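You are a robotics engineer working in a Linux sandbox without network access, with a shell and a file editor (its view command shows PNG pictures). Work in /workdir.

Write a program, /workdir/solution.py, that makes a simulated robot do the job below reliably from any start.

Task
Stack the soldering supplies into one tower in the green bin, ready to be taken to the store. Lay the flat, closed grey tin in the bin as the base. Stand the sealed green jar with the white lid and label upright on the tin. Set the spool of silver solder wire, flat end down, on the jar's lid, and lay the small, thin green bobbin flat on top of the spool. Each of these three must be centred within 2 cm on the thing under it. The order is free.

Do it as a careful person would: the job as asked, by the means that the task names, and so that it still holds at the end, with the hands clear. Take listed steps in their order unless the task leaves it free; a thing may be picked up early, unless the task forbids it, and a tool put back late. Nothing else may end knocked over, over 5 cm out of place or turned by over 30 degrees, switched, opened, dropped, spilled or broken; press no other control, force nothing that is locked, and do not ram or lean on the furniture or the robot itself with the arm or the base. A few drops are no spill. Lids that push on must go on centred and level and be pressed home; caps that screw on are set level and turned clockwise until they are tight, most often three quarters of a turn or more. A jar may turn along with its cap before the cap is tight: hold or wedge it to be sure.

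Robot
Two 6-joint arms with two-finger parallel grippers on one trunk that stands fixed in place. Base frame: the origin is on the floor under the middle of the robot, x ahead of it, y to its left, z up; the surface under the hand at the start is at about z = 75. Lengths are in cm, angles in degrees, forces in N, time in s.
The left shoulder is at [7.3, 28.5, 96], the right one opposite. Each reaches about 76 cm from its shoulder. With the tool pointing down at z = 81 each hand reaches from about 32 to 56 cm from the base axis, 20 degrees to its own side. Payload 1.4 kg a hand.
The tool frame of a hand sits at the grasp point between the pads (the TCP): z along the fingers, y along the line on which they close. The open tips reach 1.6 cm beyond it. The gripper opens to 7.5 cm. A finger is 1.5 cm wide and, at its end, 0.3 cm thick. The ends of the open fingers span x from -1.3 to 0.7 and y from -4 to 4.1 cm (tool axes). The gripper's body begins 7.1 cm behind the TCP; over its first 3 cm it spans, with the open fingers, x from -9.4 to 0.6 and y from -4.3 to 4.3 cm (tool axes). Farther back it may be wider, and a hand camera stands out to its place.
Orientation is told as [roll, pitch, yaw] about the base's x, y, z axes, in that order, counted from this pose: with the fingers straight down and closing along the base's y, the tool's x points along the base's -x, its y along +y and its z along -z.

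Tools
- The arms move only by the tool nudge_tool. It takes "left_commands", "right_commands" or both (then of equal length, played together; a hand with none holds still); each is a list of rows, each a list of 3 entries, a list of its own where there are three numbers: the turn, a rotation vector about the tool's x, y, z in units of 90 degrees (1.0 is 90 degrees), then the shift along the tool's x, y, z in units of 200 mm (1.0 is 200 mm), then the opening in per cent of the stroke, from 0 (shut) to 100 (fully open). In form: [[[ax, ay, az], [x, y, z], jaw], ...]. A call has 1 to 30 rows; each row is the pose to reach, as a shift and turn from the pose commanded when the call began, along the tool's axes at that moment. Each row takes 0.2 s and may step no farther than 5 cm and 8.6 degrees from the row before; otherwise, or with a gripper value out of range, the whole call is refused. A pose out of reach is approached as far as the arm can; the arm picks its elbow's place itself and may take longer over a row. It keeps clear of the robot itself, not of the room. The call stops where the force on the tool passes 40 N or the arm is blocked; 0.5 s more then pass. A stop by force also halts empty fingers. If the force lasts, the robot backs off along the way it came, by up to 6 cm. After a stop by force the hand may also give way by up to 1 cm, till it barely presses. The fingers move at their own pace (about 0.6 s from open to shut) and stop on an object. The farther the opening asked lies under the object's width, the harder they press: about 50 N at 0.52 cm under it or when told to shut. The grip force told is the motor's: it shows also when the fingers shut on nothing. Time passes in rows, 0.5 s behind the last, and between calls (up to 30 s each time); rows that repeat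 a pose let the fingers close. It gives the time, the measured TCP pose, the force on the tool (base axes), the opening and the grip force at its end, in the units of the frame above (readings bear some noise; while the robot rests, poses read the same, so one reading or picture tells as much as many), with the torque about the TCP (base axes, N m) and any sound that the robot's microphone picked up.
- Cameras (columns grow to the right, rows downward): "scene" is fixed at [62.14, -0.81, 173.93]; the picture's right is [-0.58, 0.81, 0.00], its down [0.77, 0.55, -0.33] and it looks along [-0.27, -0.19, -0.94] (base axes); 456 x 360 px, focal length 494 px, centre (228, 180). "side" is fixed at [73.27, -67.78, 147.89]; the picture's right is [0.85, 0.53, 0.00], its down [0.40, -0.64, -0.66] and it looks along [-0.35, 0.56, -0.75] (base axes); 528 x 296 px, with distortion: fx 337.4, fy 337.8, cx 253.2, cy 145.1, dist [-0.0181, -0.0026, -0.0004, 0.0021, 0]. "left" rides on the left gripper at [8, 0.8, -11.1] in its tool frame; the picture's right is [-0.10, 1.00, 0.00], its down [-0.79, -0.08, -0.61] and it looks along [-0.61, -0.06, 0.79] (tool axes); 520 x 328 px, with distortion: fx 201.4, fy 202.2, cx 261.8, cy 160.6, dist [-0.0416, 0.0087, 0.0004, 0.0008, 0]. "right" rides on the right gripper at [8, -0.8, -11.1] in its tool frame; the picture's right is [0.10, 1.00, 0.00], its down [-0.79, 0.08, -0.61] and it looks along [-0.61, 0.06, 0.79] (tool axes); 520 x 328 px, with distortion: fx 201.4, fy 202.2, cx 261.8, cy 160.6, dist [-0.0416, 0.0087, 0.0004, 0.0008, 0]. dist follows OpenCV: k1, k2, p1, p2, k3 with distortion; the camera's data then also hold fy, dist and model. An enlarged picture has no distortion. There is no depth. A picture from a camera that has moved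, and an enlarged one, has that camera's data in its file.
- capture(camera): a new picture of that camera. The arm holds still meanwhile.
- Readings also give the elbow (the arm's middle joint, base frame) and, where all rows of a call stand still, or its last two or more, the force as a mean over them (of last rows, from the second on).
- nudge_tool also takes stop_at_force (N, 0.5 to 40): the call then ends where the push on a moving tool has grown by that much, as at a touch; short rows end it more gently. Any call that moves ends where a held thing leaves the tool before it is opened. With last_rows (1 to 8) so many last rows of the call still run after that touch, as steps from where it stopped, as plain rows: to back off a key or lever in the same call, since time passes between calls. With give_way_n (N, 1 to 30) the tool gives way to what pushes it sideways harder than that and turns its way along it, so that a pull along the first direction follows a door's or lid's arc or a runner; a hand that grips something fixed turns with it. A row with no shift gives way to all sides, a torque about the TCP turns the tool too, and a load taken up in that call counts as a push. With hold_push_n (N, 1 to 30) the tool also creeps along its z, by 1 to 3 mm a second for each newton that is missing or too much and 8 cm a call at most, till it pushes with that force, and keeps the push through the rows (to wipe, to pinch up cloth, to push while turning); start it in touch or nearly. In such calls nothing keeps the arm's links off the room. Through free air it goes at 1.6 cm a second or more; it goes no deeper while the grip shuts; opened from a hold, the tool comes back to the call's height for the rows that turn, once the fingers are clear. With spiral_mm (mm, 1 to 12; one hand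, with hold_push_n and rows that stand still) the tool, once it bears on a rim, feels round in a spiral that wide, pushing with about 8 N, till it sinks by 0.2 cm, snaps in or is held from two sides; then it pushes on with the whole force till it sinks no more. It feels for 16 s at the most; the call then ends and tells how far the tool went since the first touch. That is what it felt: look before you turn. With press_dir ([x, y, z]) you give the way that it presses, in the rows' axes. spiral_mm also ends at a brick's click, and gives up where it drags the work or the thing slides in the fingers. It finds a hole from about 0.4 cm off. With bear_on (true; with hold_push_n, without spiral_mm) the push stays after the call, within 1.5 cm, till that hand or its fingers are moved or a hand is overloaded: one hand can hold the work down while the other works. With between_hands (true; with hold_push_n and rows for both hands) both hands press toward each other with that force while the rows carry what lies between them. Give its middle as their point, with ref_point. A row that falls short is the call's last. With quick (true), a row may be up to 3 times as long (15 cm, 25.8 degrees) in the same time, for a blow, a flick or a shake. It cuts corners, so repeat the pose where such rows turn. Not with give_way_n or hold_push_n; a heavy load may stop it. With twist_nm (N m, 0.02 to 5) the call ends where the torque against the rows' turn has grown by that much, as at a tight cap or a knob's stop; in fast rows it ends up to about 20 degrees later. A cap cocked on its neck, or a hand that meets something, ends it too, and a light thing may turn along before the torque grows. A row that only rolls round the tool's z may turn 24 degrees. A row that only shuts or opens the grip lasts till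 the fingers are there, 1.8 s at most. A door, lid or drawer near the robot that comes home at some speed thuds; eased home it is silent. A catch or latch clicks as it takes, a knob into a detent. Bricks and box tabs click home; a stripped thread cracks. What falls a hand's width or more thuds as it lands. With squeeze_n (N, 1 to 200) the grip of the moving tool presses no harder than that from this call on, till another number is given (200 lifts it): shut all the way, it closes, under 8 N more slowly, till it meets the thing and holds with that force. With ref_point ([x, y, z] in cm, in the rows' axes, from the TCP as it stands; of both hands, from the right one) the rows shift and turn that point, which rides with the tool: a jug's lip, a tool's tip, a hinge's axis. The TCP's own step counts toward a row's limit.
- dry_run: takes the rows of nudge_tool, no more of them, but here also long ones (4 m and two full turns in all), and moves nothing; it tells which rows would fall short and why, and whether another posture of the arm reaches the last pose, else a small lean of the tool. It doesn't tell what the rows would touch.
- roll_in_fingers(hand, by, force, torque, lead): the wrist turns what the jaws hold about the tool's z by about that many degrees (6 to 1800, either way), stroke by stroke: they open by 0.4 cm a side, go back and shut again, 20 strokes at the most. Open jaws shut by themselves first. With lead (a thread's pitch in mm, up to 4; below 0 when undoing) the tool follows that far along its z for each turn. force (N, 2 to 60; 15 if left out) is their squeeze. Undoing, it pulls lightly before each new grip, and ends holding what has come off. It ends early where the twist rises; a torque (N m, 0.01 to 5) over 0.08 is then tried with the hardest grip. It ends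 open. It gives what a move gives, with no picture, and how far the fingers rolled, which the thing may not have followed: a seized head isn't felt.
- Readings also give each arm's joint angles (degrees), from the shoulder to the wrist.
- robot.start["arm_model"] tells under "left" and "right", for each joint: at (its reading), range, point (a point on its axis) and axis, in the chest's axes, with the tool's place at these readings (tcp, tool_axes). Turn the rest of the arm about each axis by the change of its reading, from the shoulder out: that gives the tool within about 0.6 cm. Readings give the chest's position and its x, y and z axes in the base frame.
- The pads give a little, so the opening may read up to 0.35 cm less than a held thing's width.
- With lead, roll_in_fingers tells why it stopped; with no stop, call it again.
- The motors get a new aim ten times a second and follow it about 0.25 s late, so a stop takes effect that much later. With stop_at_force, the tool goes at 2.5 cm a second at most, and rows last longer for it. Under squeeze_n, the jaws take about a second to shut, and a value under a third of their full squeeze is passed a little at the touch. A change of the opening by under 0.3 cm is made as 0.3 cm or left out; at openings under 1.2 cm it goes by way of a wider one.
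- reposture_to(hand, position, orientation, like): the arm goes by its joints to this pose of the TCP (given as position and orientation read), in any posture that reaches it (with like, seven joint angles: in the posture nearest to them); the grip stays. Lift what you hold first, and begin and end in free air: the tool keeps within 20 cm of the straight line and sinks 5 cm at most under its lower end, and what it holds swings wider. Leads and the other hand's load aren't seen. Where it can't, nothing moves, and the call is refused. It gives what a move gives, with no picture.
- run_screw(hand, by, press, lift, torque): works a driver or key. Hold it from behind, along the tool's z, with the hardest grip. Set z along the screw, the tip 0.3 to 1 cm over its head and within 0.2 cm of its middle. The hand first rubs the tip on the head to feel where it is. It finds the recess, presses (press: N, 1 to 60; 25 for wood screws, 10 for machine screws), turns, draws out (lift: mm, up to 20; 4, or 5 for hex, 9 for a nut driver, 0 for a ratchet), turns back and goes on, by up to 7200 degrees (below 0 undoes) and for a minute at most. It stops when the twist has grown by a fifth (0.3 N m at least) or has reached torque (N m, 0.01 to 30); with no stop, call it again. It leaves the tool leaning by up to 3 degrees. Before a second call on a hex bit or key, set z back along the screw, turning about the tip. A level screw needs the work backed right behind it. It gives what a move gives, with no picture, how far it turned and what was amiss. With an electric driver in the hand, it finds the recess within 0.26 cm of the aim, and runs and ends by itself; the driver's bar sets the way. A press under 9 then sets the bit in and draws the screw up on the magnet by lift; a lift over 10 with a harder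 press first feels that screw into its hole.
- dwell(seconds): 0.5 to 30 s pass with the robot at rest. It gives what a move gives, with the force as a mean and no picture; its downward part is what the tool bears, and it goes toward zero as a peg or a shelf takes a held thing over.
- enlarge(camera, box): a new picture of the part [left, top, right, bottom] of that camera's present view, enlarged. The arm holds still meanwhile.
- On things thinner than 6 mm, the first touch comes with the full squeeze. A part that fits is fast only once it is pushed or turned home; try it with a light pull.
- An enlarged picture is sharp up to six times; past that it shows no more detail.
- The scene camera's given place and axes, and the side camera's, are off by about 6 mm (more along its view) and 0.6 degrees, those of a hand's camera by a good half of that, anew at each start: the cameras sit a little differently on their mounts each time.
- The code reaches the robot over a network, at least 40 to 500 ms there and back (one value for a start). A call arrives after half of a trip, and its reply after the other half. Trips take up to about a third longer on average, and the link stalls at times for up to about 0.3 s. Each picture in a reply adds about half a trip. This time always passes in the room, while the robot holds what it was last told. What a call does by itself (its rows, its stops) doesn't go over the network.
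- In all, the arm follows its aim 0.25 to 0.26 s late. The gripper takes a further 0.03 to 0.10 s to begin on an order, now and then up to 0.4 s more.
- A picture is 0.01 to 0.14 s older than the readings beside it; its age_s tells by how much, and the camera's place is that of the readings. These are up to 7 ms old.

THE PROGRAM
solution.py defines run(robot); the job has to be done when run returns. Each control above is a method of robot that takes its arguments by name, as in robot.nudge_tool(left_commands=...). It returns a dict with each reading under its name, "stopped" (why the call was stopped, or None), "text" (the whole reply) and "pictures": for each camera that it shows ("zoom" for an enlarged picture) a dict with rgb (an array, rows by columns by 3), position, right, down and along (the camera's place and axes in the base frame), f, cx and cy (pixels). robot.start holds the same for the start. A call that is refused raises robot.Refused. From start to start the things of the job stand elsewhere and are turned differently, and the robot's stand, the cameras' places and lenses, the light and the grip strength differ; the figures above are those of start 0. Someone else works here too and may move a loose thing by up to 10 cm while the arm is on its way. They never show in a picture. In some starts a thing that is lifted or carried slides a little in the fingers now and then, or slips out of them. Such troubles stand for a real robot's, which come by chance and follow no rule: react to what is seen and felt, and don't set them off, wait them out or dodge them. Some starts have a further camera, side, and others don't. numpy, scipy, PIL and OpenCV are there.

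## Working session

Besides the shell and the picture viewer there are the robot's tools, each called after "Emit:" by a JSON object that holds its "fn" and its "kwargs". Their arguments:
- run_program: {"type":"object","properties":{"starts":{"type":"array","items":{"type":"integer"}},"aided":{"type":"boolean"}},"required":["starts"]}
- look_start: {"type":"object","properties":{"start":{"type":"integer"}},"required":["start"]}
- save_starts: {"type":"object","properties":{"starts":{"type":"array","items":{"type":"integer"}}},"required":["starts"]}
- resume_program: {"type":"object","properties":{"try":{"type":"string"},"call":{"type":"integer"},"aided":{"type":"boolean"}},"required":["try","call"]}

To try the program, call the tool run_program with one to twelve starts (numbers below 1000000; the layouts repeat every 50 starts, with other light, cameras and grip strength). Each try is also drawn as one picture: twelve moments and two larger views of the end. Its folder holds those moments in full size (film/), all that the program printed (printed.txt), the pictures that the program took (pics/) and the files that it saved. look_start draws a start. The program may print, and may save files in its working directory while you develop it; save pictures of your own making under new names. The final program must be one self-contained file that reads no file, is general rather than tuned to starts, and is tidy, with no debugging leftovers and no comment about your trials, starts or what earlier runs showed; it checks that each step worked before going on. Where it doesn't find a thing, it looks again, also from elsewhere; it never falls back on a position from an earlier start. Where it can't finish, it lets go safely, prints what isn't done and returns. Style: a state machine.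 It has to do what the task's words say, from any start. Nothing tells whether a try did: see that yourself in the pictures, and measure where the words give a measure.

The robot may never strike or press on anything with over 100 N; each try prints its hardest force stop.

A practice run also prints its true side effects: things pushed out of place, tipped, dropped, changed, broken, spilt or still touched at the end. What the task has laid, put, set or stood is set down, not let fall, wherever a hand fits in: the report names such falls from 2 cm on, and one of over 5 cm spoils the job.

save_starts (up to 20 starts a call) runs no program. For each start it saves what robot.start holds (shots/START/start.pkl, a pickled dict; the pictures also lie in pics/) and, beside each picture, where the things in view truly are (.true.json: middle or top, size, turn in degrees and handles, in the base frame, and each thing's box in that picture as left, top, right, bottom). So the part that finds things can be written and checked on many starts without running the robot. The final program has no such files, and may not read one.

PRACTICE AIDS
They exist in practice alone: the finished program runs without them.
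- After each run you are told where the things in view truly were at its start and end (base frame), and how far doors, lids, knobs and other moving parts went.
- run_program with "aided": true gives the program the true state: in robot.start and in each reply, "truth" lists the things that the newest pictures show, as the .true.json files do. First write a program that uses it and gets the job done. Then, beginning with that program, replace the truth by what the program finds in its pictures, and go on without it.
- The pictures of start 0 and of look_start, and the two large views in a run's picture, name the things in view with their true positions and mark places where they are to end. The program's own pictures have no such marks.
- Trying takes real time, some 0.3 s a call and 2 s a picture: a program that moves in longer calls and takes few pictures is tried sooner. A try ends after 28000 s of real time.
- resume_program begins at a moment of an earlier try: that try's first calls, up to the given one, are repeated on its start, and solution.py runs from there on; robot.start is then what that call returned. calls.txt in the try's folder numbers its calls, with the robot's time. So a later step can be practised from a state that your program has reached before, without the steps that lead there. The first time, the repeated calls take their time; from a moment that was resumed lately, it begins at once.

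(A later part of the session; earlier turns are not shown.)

```bash
cd /workdir && ls && cat build.sh && wc -l src/* && cat src/a_geom.py src/b_shapes.py
```

```text
build.sh
dev.py
edge.pkl
fixed.pkl
kin0.py
meas.py
pics
replay.py
runs
shots
show.py
solution.py
src
start0
t_env.py
t_fing.py
t_fixed.py
t_hand.py
t_lag.py
t_obs.py
t_plan.py
t_prof.py
util.py
#!/bin/sh
cd /workdir
if [ "$1" = final ]; then cat src/[a-w]_*.py > solution.py; else cat src/[a-w]_*.py src/x_debug.py $1 > solution.py; fi
python3 -c "import ast;ast.parse(open('solution.py').read())" && wc -l solution.py
  129 src/a_geom.py
  240 src/b_shapes.py
  275 src/c_vision.py
   96 src/d_arm.py
  445 src/e_plan.py
  129 src/f_hand.py
  122 src/g_bench.py
  349 src/h_job.py
   53 src/x_debug.py
   22 src/x_exp2.py
   22 src/x_exp3.py
   17 src/x_exp4.py
   30 src/x_probe.py
 1929 total
import dataclasses
import enum
import functools
import itertools

import cv2
import numpy as np
from scipy.sparse.csgraph import dijkstra
from scipy.spatial.distance import cdist
from scipy.spatial.transform import Rotation

# ---------------------------------------------------------------------------
# Geometry (cm, degrees; poses are 4 x 4 matrices in the base frame)
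# ---------------------------------------------------------------------------

BENCH_Z = 75.0
UP = np.array([0.0, 0.0, 1.0])
TWIST_UNITS = np.repeat([1.0, np.pi / 180], 3)


def unit(v):
    return v / np.maximum(np.linalg.norm(v, axis=-1, keepdims=True), 1e-9)


def wrap(angle, period=360.0):
    return (angle + period / 2) % period - period / 2


def ramp(x, low, high):
    return np.clip((x - low) / (high - low), 0.0, 1.0)


def heading(yaw):
    a = np.radians(yaw)
    return np.stack([np.cos(a), np.sin(a), np.zeros_like(a)], -1)


def frame(x, y, z, origin):
    """Pose(s) from three axes and an origin."""
    top = np.stack(np.broadcast_arrays(x, y, z, origin), -1)
    pose = np.zeros(top.shape[:-2] + (4, 4))
    pose[..., :3, :] = top
    pose[..., 3, 3] = 1.0
    return pose


def upright(origin, yaw=0.0):
    yaw = np.asarray(yaw, float)
    return frame(heading(yaw), heading(yaw + 90), UP, np.asarray(origin, float))


def spots_at(places, yaw, lean, bank=0.0):
    """Spots: tool poses told as [x, y, z, yaw, lean, bank].

    The fingers lean out along yaw and bank out to the left of it; with no bank the jaws are level.
    """
    return np.stack(np.broadcast_arrays(*np.moveaxis(np.asarray(places, float), -1, 0), wrap(yaw), lean, bank), -1)


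def tool_pose(spot):
    spot = np.asarray(spot, float)
    lean, bank = np.radians(spot[..., 4:5]), np.radians(spot[..., 5:6])
    ahead = heading(spot[..., 3])
    y = np.cos(bank) * heading(spot[..., 3] + 90) + np.sin(bank) * UP
    z = np.sin(lean) * ahead - np.cos(lean) * np.cross(ahead, y)
    return frame(np.cross(y, z), y, z, spot[..., :3])


def spot_of(pose):
    y, z = pose[:3, 1], pose[:3, 2]
    yaw = np.degrees(np.arctan2(-y[0], y[1]))
    lean = np.degrees(np.arctan2(z @ heading(yaw), -z @ np.cross(heading(yaw), y)))
    return spots_at(pose[:3, 3], yaw, lean, np.degrees(np.arcsin(y[2])))


def yaw_of(pose):
    return np.degrees(np.arctan2(pose[..., 1, 0], pose[..., 0, 0]))


def tilt_of(pose):
    return np.degrees(np.arccos(np.clip(pose[2, 2], -1, 1)))


def inverse(pose):
    return np.linalg.inv(pose)


def carry(pose, points):
    """Points (n x 3) taken through one pose or a stack of poses."""
    return points @ np.swapaxes(pose[..., :3, :3], -1, -2) + pose[..., None, :3, 3]


def local(pose, points):
    return (points - pose[:3, 3]) @ pose[:3, :3]


def shifted(pose, shift):
    pose = pose.copy()
    pose[..., :3, 3] += shift
    return pose


def nudged(twist, pivot):
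    """The motion that shifts by twist[:3] and turns by twist[3:] (radians) about a pivot."""
    motion = np.eye(4)
    motion[:3, :3] = Rotation.from_rotvec(twist[3:]).as_matrix()
    motion[:3, 3] = twist[:3] + pivot - motion[:3, :3] @ pivot
    return motion


def turn_between(a, b):
    """Rotation vector (degrees, base axes) that takes a's axes to b's."""
    return Rotation.from_matrix(b[:3, :3] @ a[:3, :3].T).as_rotvec(degrees=True)


def gap_between(a, b):
    return np.linalg.norm(b[:3, 3] - a[:3, 3]), np.linalg.norm(turn_between(a, b))


def twist_between(a, b):
    return np.r_[b[:3, 3] - a[:3, 3], np.radians(turn_between(a, b))]


def twisted(pose, twist):
    return nudged(twist, pose[:3, 3]) @ pose


def grid(*axes):
    return np.stack(np.meshgrid(*axes, indexing="ij"), -1).reshape(-1, len(axes)).astype(float)


# ---------------------------------------------------------------------------
# Shapes of the things (each in its own frame, origin in the middle of its foot)
# ---------------------------------------------------------------------------


class Box:
    def __init__(self, low, high):
        self.middle = (np.array(low, float) + high) / 2
        self.half = (np.array(high, float) - low) / 2

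    def distance(self, points):
        d = np.abs(points - self.middle) - self.half
        x, y, z = d[..., 0], d[..., 1], d[..., 2]
        outside = np.sqrt(np.maximum(x, 0) ** 2 + np.maximum(y, 0) ** 2 + np.maximum(z, 0) ** 2)
        return outside + np.minimum(np.maximum(np.maximum(x, y), z), 0)

    def hides(self, eye, points):
        way = points - eye + 1e-9
        a = (self.middle - self.half + 0.04 - eye) / way
        b = (self.middle + self.half - 0.04 - eye) / way
        enter, leave = np.minimum(a, b).max(1), np.maximum(a, b).min(1)
        return np.maximum(enter, 0) < np.minimum(leave, 1)


class Cylinder:
    def __init__(self, radius, low, high):
        self.radius, self.low, self.high = radius, low, high

    def distance(self, points):
        r = np.hypot(points[..., 0], points[..., 1]) - self.radius
        z = np.maximum(self.low - points[..., 2], points[..., 2] - self.high)
        return np.hypot(np.maximum(r, 0), np.maximum(z, 0)) + np.minimum(np.maximum(r, z), 0)

    def hides(self, eye, points):
        way = points - eye + 1e-9
        a, b = (way[:, :2] ** 2).sum(1), way[:, :2] @ eye[:2]
        root = np.sqrt(np.maximum(b * b - a * (eye[:2] @ eye[:2] - (self.radius - 0.04) ** 2), 0))
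        ends = (np.array([[self.low + 0.04], [self.high - 0.04]]) - eye[2]) / way[:, 2]
        enter = np.maximum((-b - root) / a, ends.min(0))
        leave = np.minimum((-b + root) / a, ends.max(0))
        return np.maximum(enter, 0) < np.minimum(leave, 1)


# What the picture shows on the inner side of an edge.
GREEN, ORANGE, BRIGHTER, DARKER, ANY = range(5)


def edge_rows(points, along, outward, kind):
    """Edge samples as rows of [point, direction of the edge, way to its outer side, kind]."""
    columns = np.broadcast_arrays(points, along, np.asarray(outward, float))
    return np.column_stack([*columns, np.full(len(points), kind)])


def line(a, b, outward, kind, count):
    a, b = np.array(a, float), np.array(b, float)
    part = (np.arange(count)[:, None] + 0.8) / (count + 0.6)
    return edge_rows(a + part * (b - a), unit(b - a), outward, kind)


def circle(radius, z, kind, count, outward=None, x=0.0):
    yaws = np.arange(count) * 360.0 / count
    spokes = heading(yaws)
    outward = spokes if outward is None else outward
    return edge_rows(radius * spokes + [x, 0, z], heading(yaws + 90), outward, kind)


def rectangle(half_x, half_y, z, kind, spacing, spread=1.0, rise=0.0, x=0.0):
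    sides = []
    for s in (-1, 1):
        sides.append(line([x + s * half_x, -half_y, z], [x + s * half_x, half_y, z],
                          [s * spread, 0, rise], kind, round(2 * half_y / spacing)))
        sides.append(line([x - half_x, s * half_y, z], [x + half_x, s * half_y, z],
                          [0, s * spread, rise], kind, round(2 * half_x / spacing)))
    return np.vstack(sides)


def flanks(eye, radius, low, high, kind, count):
    """The two lines at which an upright cylinder turns out of sight."""
    bearing = np.degrees(np.arctan2(eye[1], eye[0]))
    aside = np.degrees(np.arccos(min(1.0, radius / np.hypot(eye[0], eye[1]))))
    spokes = heading(np.array([bearing - aside, bearing + aside]))
    return np.vstack([line(radius * s + low * UP, radius * s + high * UP, s, kind, count) for s in spokes])


def drum(radius, height):
    """Small spheres round both rims of a cylinder."""
    ring = (radius - 0.35) * heading(np.arange(0.0, 360, 36))
    return np.vstack([np.column_stack([ring + z * UP, np.full(10, 0.45)]) for z in (0.45, height - 0.45)])


class Shape:
    """Sizes: `width` between the jaws, `radius` over all, `period` of the looks in yaw."""

    anchor = 0.0  # how far along x the middle of its plainest mark lies
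    search = (0.25, 3, 8)  # cell (cm), cells tried round a rough find, step in yaw
    tip = 0.0  # height of the fingertips over its foot when it is gripped
    sag = 0.2  # how far its weight draws the arm down

    def turn_to(self, pose, other):
        """The least turn in yaw that makes it look at one pose as it does at the other."""
        return wrap(yaw_of(other) - yaw_of(pose), self.period) if self.period else 0.0


class Tin(Shape):
    name, height, width, radius, period, anchor = "tin", 1.4, 5.5, 5.7, 360, 2.6
    solids = [Box([-5, -2.75, 0.28], [5, 2.75, 1.12]), Box([-4.72, -2.47, 0], [4.72, 2.47, 1.4])]
    spheres = grid([-4.4, -2.2, 0, 2.2, 4.4], [-2.15, 0, 2.15], [0.7], [0.7])
    outline = np.vstack([circle(1.3, 1.4, ORANGE, 28, x=2.6),
                         rectangle(2.25, 1.5, 1.4, BRIGHTER, 0.6, x=-2.2),
                         rectangle(4.72, 2.47, 1.4, ANY, 0.7),
                         rectangle(5.0, 2.75, 1.12, ANY, 0.9)])

    def edges(self, eye):
        return self.outline

    def pattern(self, x, y):
        """How the top looks from above: (feature, where it shows, how little it may count)."""
        dot = np.hypot(x - 2.6, y)
        top = (abs(x) < 4.7) & (abs(y) < 2.4)
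        return [("orange", dot < 1.1, 0.0), ("pale", top & (dot > 1.7) & (dot < 2.6), -0.6),
                ("busy", (abs(x + 2.2) < 2.0) & (abs(y) < 1.2), 0.5), ("pale", top & (x < 0), 0.3)]


class Jar(Shape):
    name, height, width, radius, period, tip, sag = "jar", 6.3, 6.2, 3.1, 0, 1.7, 1.0
    spheres = drum(3.1, 6.3)
    solids = [Cylinder(3.1, 0, 4.3), Cylinder(2.6, 4.2, 6.3)]
    outline = np.vstack([circle(2.6, 6.3, BRIGHTER, 48), circle(3.1, 0.0, GREEN, 48, -UP),
                         circle(3.1, 4.3, ANY, 20)])

    def edges(self, eye):
        return np.vstack([self.outline, flanks(eye, 3.1, 0, 4.3, ANY, 8), flanks(eye, 2.6, 4.8, 6.3, ANY, 3)])

    def pattern(self, x, y):
        r = np.hypot(x, y)
        return [("white", r < 2.3, -1.0), ("smooth", r < 1.7, 0.0), ("marked", (r > 2.7) & (r < 3.7), 0.3)]


class Reel(Shape):
    """A green disc with a white label in its middle."""

    period = 180

    def pattern(self, x, y):
        r = np.hypot(x, y)
        off_label = np.maximum(abs(x) - self.label[0], abs(y) - self.label[1])
        return [("green", (r < self.radius - 0.1) & (off_label > 0.2), -0.5), ("not green", off_label < -0.1, -0.2),
                ("not green", abs(r - self.radius - 0.5) < 0.25, 0.6)]


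class Spool(Reel):
    name, height, width, radius, label, tip, sag = "spool", 4.0, 5.8, 2.93, (1.8, 1.0), 1.2, 0.5
    spheres = drum(2.93, 4.0)
    solids = [Cylinder(2.93, 0, 0.2), Cylinder(2.5, 0, 4.0), Cylinder(2.93, 3.8, 4.0)]
    outline = np.vstack([circle(2.93, 4.0, GREEN, 48), circle(2.93, 3.8, GREEN, 48, -UP),
                         circle(2.93, 0.0, GREEN, 36, -UP), rectangle(1.8, 1.0, 4.0, GREEN, 0.45, -1.0)])

    def edges(self, eye):
        return np.vstack([far_rim_only(self.outline, eye, 4.0, 2.9), flanks(eye, 2.5, 0.2, 3.8, ANY, 4)])


class Bobbin(Reel):
    name, height, width, radius, label = "bobbin", 0.9, 4.3, 2.15, (1.2, 0.9)
    spheres = drum(2.15, 0.9)
    solids = [Cylinder(2.15, 0, 0.9)]
    outline = np.vstack([circle(2.15, 0.9, GREEN, 48), circle(2.15, 0.0, GREEN, 48, -UP),
                         rectangle(1.2, 0.9, 0.9, GREEN, 0.35, -1.0)])

    def edges(self, eye):
        return far_rim_only(self.outline, eye, 0.9, 2.1)


def far_rim_only(edges, eye, z, radius):
    """Leaves out the near part of a top rim, where green meets green."""
    on_rim = (abs(edges[:, 2] - z) < 0.01) & (np.hypot(edges[:, 0], edges[:, 1]) > radius)
    return edges[~(on_rim & facing(edges, eye))]


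def facing(edges, eye):
    return ((eye - edges[:, :3]) * edges[:, 6:9]).sum(1) > 0


class Bin(Shape):
    name, height, width, radius, period = "bin", 6.0, 0.8, 12.7, 180
    floor, inner, search, tip = 0.4, np.array([9.6, 7.1]), (0.5, 10, 5), 3.9
    spheres = grid(np.linspace(-9, 9, 8), np.linspace(-6.9, 6.9, 7), [1.0], [1.0])
    solids = [Box([-10, -7.5, 0], [-9.6, 7.5, 6]), Box([9.6, -7.5, 0], [10, 7.5, 6]),
              Box([-10, -7.5, 0], [10, -7.1, 6]), Box([-10, 7.1, 0], [10, 7.5, 6]),
              Box([-10, -7.9, 5.3], [10, -7.1, 5.8]), Box([-10, 7.1, 5.3], [10, 7.9, 5.8])]
    rim = np.vstack([line([s * 10, -7.5, 6], [s * 10, 7.5, 6], [s, 0, 0], GREEN, 22) for s in (-1, 1)]
                    + [line([-10, s * 7.9, 5.8], [10, s * 7.9, 5.8], [0, s, 0], GREEN, 28) for s in (-1, 1)])
    outline = np.vstack([rectangle(10, 7.5, 0, GREEN, 0.9, 0.0, -1.0), rectangle(9.6, 7.1, 6, ANY, 1.2)])

    def edges(self, eye):
        rim = self.rim.copy()
        behind_wall = (rim[:, 2] < 6) & (eye[2] - 6 < 0.5 * abs(eye[1] - rim[:, 1]))
        rim[behind_wall, 1:3] *= [7.5 / 7.9, 6 / 5.8]
        return np.vstack([rim[~facing(rim, eye)], self.outline])

    def pattern(self, x, y):
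        out = np.maximum(abs(x) - 10, abs(y) - 7.9)
        return [("green", (out < -0.2) & (out > -1.2), -1.0), ("green", out < 0, 0.3),
                ("not green", (out > 0.2) & (out < 1.0), 0.35)]


class Tray(Shape):
    """The black tray of transformers, which is only to be kept clear of."""

    name, height, radius, period, search = "tray", 2.5, 16.2, 180, (0.8, 8, 6)
    solids = [Box([-13.4, -9, 0], [13.4, 9, 2.5]), Box([-8, -4, 0], [8, 4, 5.0])]
    outline = rectangle(13.2, 9.0, 2.5, DARKER, 1.2)

    def edges(self, eye):
        return self.outline

    def pattern(self, x, y):
        out = np.maximum(abs(x) - 13.2, abs(y) - 9)
        return [("dark", (out < -0.4) & (out > -3), -1.0), ("pale", (out > 0.4) & (out < 1.6), 0.1),
                ("yellow", (abs(x) < 6) & (abs(y) < 3), 0.05)]


class Fingers(Shape):
    """The open fingers as their own camera sees them, in the tool's frame."""

    solids = []
    backs = np.array([[0.62, 4.15, 0.3], [0.62, 4.28, -0.4], [0.62, 4.52, -1.5], [0.62, 4.9, -2.42],
                      [0.62, 5.38, -3.46], [0.62, 5.77, -4.4]])
    pads = np.array([[-0.62, 3.75, 1.39], [-1.69, 3.75, 0.33], [-2.4, 3.75, -0.36], [-3.62, 3.75, -1.9]])
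    ends = np.array([[0.55, 3.75, 1.6], [-0.45, 3.75, 1.55]])

    def edges(self, eye):
        return np.vstack([line(a * [1, side, 1], b * [1, side, 1], [0, side * outward, 0], DARKER, 6)
                          for chain, outward in ((self.backs, 1), (self.pads, -1), (self.ends, -1))
                          for a, b in zip(chain, chain[1:]) for side in (-1, 1)])


TIN, JAR, SPOOL, BOBBIN, BIN, TRAY, FINGERS = Tin(), Jar(), Spool(), Bobbin(), Bin(), Tray(), Fingers()
TOWER = [TIN, JAR, SPOOL, BOBBIN]
```

```bash
cd /workdir && cat src/c_vision.py
```

```text
# ---------------------------------------------------------------------------
# Vision
# ---------------------------------------------------------------------------


class Body:
    """A shape at a pose, as it is known or as a picture shows it."""

    def __init__(self, shape, pose, doubt=1.0):
        self.shape, self.pose = shape, pose
        self.doubt = doubt  # how far off its place may be
        self.shown = 0.0  # share of its edges that nothing else hides
        self.match = 0.0  # share of those that the picture confirms
        self.weight, self.pull = np.zeros((6, 6)), np.zeros(6)  # what these tell of a small motion of it

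    @property
    def place(self):
        return self.pose[:3, 3]

    @property
    def middle(self):
        return self.place + self.pose[:3, 2] * self.shape.height / 2

    @property
    def confirmed(self):
        return self.match > 0.55 and self.shown * self.match > 0.17

    def hides(self, eye, points):
        eye, points = local(self.pose, eye), local(self.pose, points)
        hidden = np.zeros(len(points), bool)
        for solid in self.shape.solids:
            hidden |= solid.hides(eye, points)
        return hidden


class Stencil:
    """How a shape's top looks from straight above, as kernels for each yaw."""

    def __init__(self, shape):
        self.cell, self.roam, yaw_step = shape.search
        self.reach = int((shape.radius + shape.anchor + 1.0) / self.cell)
        self.yaws = np.arange(0.0, max(shape.period, 1), yaw_step)
        span = np.arange(-self.reach, self.reach + 1) * self.cell
        offsets = grid(span, span, [0]).reshape(len(span), len(span), 3)
        rim = shape.edges(np.array([0.1, 0.0, 500.0]))
        rim = rim[rim[:, 2] > shape.height - 0.3]
        areas, lines = [], np.zeros((3, len(self.yaws), len(span), len(span)), np.float32)
        for k, turn in enumerate(upright([0, 0, 0], self.yaws)[:, :3, :3]):
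            x, y, _ = np.moveaxis(offsets @ turn, -1, 0)
            self.names, wheres, self.leasts = zip(*shape.pattern(x + shape.anchor, y))
            areas.append([where / where.sum() for where in wheres])
            cells = ((rim[:, :3] - [shape.anchor, 0, 0]) @ turn.T / self.cell + self.reach).round().astype(int)
            tx, ty, _ = turn @ rim[:, 3:6].T
            for kernel, values in zip(lines[:, k], (ty * ty - tx * tx, -2 * tx * ty, 1.0)):
                np.add.at(kernel, (cells[:, 0], cells[:, 1]), values / len(rim))
        self.areas, self.lines = np.array(areas, np.float32).swapaxes(0, 1), lines

    @staticmethod
    @functools.cache
    def of(shape):
        return Stencil(shape)

    def score(self, total, features, grain, known):
        agree = total(grain[0], self.lines[0]) + total(grain[1], self.lines[1])
        score = 0.15 + 0.85 * ramp(agree / np.maximum(total(known, self.lines[2]), 0.6), 0, 0.9)
        for feature, area, least in zip(features, self.areas, self.leasts):
            share = total(feature, area) / np.maximum(total(known, area), 0.5)
            score = score * np.maximum(least + (1 - least) * share, 0)
        return score


class View:
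    """One picture with its camera and its colour features."""

    def __init__(self, picture, tint=None):
        self.pose = frame(*(np.asarray(picture[k], float) for k in ("right", "down", "along", "position")))
        self.pose[:3, :3] = Rotation.from_matrix(self.pose[:3, :3]).as_matrix()
        self.focal = np.array([picture["f"], picture.get("fy", picture["f"])])
        self.centre = np.array([picture["cx"], picture["cy"]]) - 0.5
        self.lens = picture.get("dist", np.zeros(5))
        rgb = cv2.GaussianBlur(np.asarray(picture["rgb"], np.float32), (0, 0), 0.6)
        self.size = np.array(rgb.shape[1::-1])
        neutral = rgb[::3, ::3].reshape(-1, 3)
        neutral = np.vstack([neutral[neutral.min(1) > 0.65 * neutral.max(1)], [[160, 160, 160]]])
        level = max(np.percentile(neutral.mean(1), 80), 110.0)
        if tint is None:
            tint = np.median(neutral[neutral.mean(1) > 0.75 * min(level, 200)], axis=0)
        self.tint = tint / tint.mean()
        self.rgb = (rgb / (self.tint * level)).astype(np.float32)
        self.clear = np.ones(rgb.shape[:2], np.float32)
        self.features = self.colour_features()

    def colour_features(self):
        r, g, b = cv2.split(self.rgb)
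        grey = (r + g + b) / 3
        green = ramp((g - np.maximum(r, 0.5 * (r + b))) / (g + 0.1), 0.1, 0.26) * ramp(g - b, -0.01, 0.02)
        orange = ramp((r - b) / (r + 0.05), 0.3, 0.5) * ramp((r - g) / (r + 0.05), 0.08, 0.18) * ramp(r, 0.35, 0.5)
        plain = 1 - ramp(np.ptp(self.rgb, axis=2) / (grey + 0.1), 0.22, 0.4)
        slope = np.hypot(cv2.Sobel(grey, -1, 1, 0), cv2.Sobel(grey, -1, 0, 1)) / (8 * (grey + 0.2))
        busy = ramp(cv2.GaussianBlur(slope, (0, 0), 1.0), 0.012, 0.035)
        pale = plain * ramp(grey, 0.25, 0.42)
        return {"green": green, "not green": 1 - green, "orange": orange, "pale": pale, "grey": grey,
                "white": plain * ramp(grey, 0.55, 0.8), "busy": busy, "smooth": 1 - busy,
                "marked": np.maximum(busy * pale, green), "dark": (1 - green) * (1 - ramp(grey, 0.3, 0.5)),
                "yellow": ramp((np.minimum(r, g) - b) / (r + 0.1), 0.25, 0.45) * (1 - green)}

    @property
    def eye(self):
        return self.pose[:3, 3]

    def project(self, points):
        p = local(self.pose, points)
        depth = np.maximum(p[..., 2], 0.45 * np.hypot(p[..., 0], p[..., 1]) + 1e-6)
        x, y = p[..., 0] / depth, p[..., 1] / depth
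        k1, k2, p1, p2, k3 = self.lens
        r = x * x + y * y
        gain = 1 + r * (k1 + r * (k2 + r * k3))
        bent = [x * gain + 2 * p1 * x * y + p2 * (r + 2 * x * x), y * gain + p1 * (r + 2 * y * y) + 2 * p2 * x * y]
        return np.stack(bent, -1) * self.focal + self.centre

    def sample(self, image, pixels, border=cv2.BORDER_CONSTANT):
        table = pixels.astype(np.float32).reshape(len(pixels), -1, 2)
        values = cv2.remap(image, table, None, cv2.INTER_LINEAR, borderMode=border)
        return values.reshape(pixels.shape[:-1] + image.shape[2:])

    def sees(self, points):
        pixels = self.project(points)
        inside = ((pixels > 3) & (pixels < self.size - 4)).all(-1)
        return inside & (self.sample(self.clear, pixels) > 0.99)

    def scale_at(self, point):
        """Pixels per cm."""
        return self.focal[0] / max(local(self.pose, point)[2], 5.0)

    def blank(self, hull, margin):
        """Marks the picture of a convex part of the robot as telling nothing."""
        outline = cv2.convexHull(self.project(hull).round().astype(np.int32))
        cv2.fillConvexPoly(self.clear, outline, 0)
        cv2.polylines(self.clear, [outline], True, 0, 2 * margin + 1)

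    # -- searching ------------------------------------------------------------

    def top_view(self, points, names):
        """The named features, the grain of the edges and what is known at all, at points of a level plane."""
        pixels = self.project(points)
        known = cv2.erode(self.sample(self.clear, pixels), np.ones((3, 3)))
        grey = self.sample(self.features["grey"], pixels, cv2.BORDER_REPLICATE)
        grey = cv2.GaussianBlur(np.log(grey + 0.2), (0, 0), 0.7)
        dx, dy = cv2.Sobel(grey, -1, 0, 1), cv2.Sobel(grey, -1, 1, 0)
        power = dx * dx + dy * dy + 0.08 ** 2
        grain = [known * (dx * dx - dy * dy) / power, known * 2 * dx * dy / power]
        return [known * self.sample(self.features[name], pixels) for name in names], grain, known

    def candidates(self, shape, foot_z, low, high, count):
        """Likely (score, pose) of a shape that stands at a height between two corners, the best first."""
        stencil = Stencil.of(shape)
        cell, reach, roam = stencil.cell, stencil.reach, stencil.roam
        border = reach + roam
        rim = border * cell + shape.anchor
        xs, ys = (np.arange(a - rim, b + rim + cell, cell) for a, b in zip(low, high))
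        points = grid(xs, ys, [foot_z + shape.height]).reshape(len(xs), len(ys), 3)
        images = self.top_view(points, stencil.names)

        def any_yaw(image, kernels):
            return cv2.filter2D(image, -1, kernels.mean(0))[border:-border, border:-border]

        def each_yaw(image, kernels):
            patch = image[i:i + 2 * border + 1, j:j + 2 * border + 1]
            windows = np.lib.stride_tricks.sliding_window_view(patch, kernels.shape[1:])
            return np.tensordot(windows, kernels, ((2, 3), (1, 2)))

        rough = stencil.score(any_yaw, *images).astype(np.float32)
        least = max(0.01, 0.25 * rough.max())
        found = []
        for _ in range(2 * count):
            i, j = np.unravel_index(rough.argmax(), rough.shape)
            if rough[i, j] < least:
                break
            cv2.circle(rough, (int(j), int(i)), roam + 3, 0, -1)
            fine = stencil.score(each_yaw, *images)
            for _ in range(2 if shape is BIN else 1):
                a, b, k = np.unravel_index(fine.argmax(), fine.shape)
                yaw = stencil.yaws[k]
                origin = points[i + reach + a, j + reach + b] - shape.anchor * heading(yaw) - shape.height * UP
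                found.append((fine[a, b, k], upright(origin, yaw)))
                fine[:, :, abs(wrap(stencil.yaws - yaw, 180)) < 40] = 0
        found.sort(key=lambda item: -item[0])
        return [item for item in found[:count] if item[0] > max(0.04, 0.4 * found[0][0])]

    def colour_match(self, body):
        """How well the colours on a body's top fit its pattern (0 to 1)."""
        shape = body.shape
        span = np.arange(-shape.radius - 1, shape.radius + 1, 0.8 * shape.search[0])
        points = grid(span, span, [shape.height])
        score = 1.0
        for name, where, least in shape.pattern(points[:, 0], points[:, 1]):
            spots = carry(body.pose, points[where])
            spots = spots[self.sees(spots)]
            if least <= 0:
                share = self.sample(self.features[name], self.project(spots)).mean() if len(spots) else 0.7
                score *= max(least + (1 - least) * share, 0)
        return score

    # -- fitting --------------------------------------------------------------

    def visible_edges(self, body, others):
        edges = body.shape.edges(local(body.pose, self.eye))
        turn = body.pose[:3, :3].T
        edges = np.column_stack([carry(body.pose, edges[:, :3]), edges[:, 3:6] @ turn,
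                                 edges[:, 6:9] @ turn, edges[:, 9]])
        edges = edges[~body.hides(self.eye, edges[:, :3])]
        seen = self.sees(edges[:, :3]) if len(edges) else np.zeros(0, bool)
        for other in others:
            if other.shape is not body.shape:
                seen &= ~other.hides(self.eye, edges[:, :3])
        body.shown = seen.sum() / max(len(seen), 1)
        return edges[seen]

    def find_edges(self, edges, gate):
        """Looks across each edge: (offset in pixels, trust, pixels per cm of shift along each base axis)."""
        points, kind = edges[:, :3], edges[:, 9:10]
        pixels = self.project(points)
        slopes = np.stack([self.project(points + 0.01 * axis) - pixels for axis in np.eye(3)], -1) / 0.01
        along = unit(np.einsum("nij,nj->ni", slopes, edges[:, 3:6]))
        across = along[:, ::-1] * [1, -1]
        across *= np.where(np.einsum("ni,nij,nj->n", across, slopes, edges[:, 6:9]) < 0, -1, 1)[:, None]
        half = int(min(2.5 * gate, 40)) + 5
        steps = np.arange(-half, half + 1)
        track = pixels[:, None] + steps[:, None] * across[:, None]

        def profile(image):
            return sum(self.sample(image, track + k * along[:, None], cv2.BORDER_REPLICATE) for k in (-1.2, 0, 1.2)) / 3

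        rgb, green, orange = profile(self.rgb), profile(self.features["green"]), profile(self.features["orange"])
        change = (rgb[:, 2:] - rgb[:, :-2]) / (rgb.mean((1, 2), keepdims=True) + 0.2)
        size = np.linalg.norm(change, axis=2)
        before, peak, after = size[:, :-2], size[:, 1:-1], size[:, 2:]
        darkens = change[:, 1:-1].sum(2) < 0
        fitting = np.select(
            [kind == GREEN, kind == ORANGE, kind == BRIGHTER, kind == DARKER],
            [green[:, :-4] * (1 - 0.6 * green[:, 4:]), orange[:, :-4] * (1 - 0.9 * orange[:, 4:]),
             np.where(darkens, 1.0, 0.3) * (1 - green[:, :-4]), np.where(darkens, 0.0, 1.0)], 0.7)
        trust = fitting * ramp(peak, 0.015, 0.06) * (0.6 + 0.4 * ramp(peak, 0.06, 0.4))
        trust *= (peak >= before) & (peak > after) & (self.sample(self.clear, track[:, 2:-2]) > 0.99)
        offset = steps[2:-2] + 0.5 * (after - before) / np.maximum(2 * peak - before - after, 1e-6)
        pick = np.arange(len(points)), (trust * np.exp(-0.5 * (steps[2:-2] / (gate + 0.5)) ** 2)).argmax(1)
        return np.clip(offset[pick], -half, half), trust[pick], np.einsum("ni,nij->nj", across, slopes)

    def fit(self, shape, pose, doubt, others=(), slack=0.5):
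        """The shape, moved from a pose within a doubt (three cm, three degrees) onto the picture's edges."""
        body = Body(shape, pose)
        prior = 1 / (np.asarray(doubt) * TWIST_UNITS) ** 2
        moved = np.zeros(6)
        for slack in slack * 0.65 ** np.arange(8):
            edges = self.visible_edges(body, others)
            if len(edges) < 12:
                body.match = 0.0
                break
            scale = self.scale_at(edges[:, :3].mean(0))
            gate = max(slack * scale, 0.9 + 0.04 * scale)
            offset, trust, slope = self.find_edges(edges, gate)
            slopes = np.hstack([slope, np.cross(edges[:, :3] - body.place, slope)])
            miss = offset
            for widen in (2.0, 1.3, 1.0):
                weighted = slopes.T * trust / (gate + miss ** 2 / (widen ** 2 * gate)) ** 2
                step = np.linalg.solve(weighted @ slopes + np.diag(prior), weighted @ offset - prior * moved)
                miss = offset - slopes @ step
            moved += step
            body.pose = twisted(body.pose, step)
            body.match = np.mean((abs(miss) < 1.4 * gate) * ramp(trust, 0.05, 0.25))
            independent = min(0.5, 25 / len(edges))
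            body.weight, body.pull = independent * weighted @ slopes, independent * weighted @ miss
        return body
```

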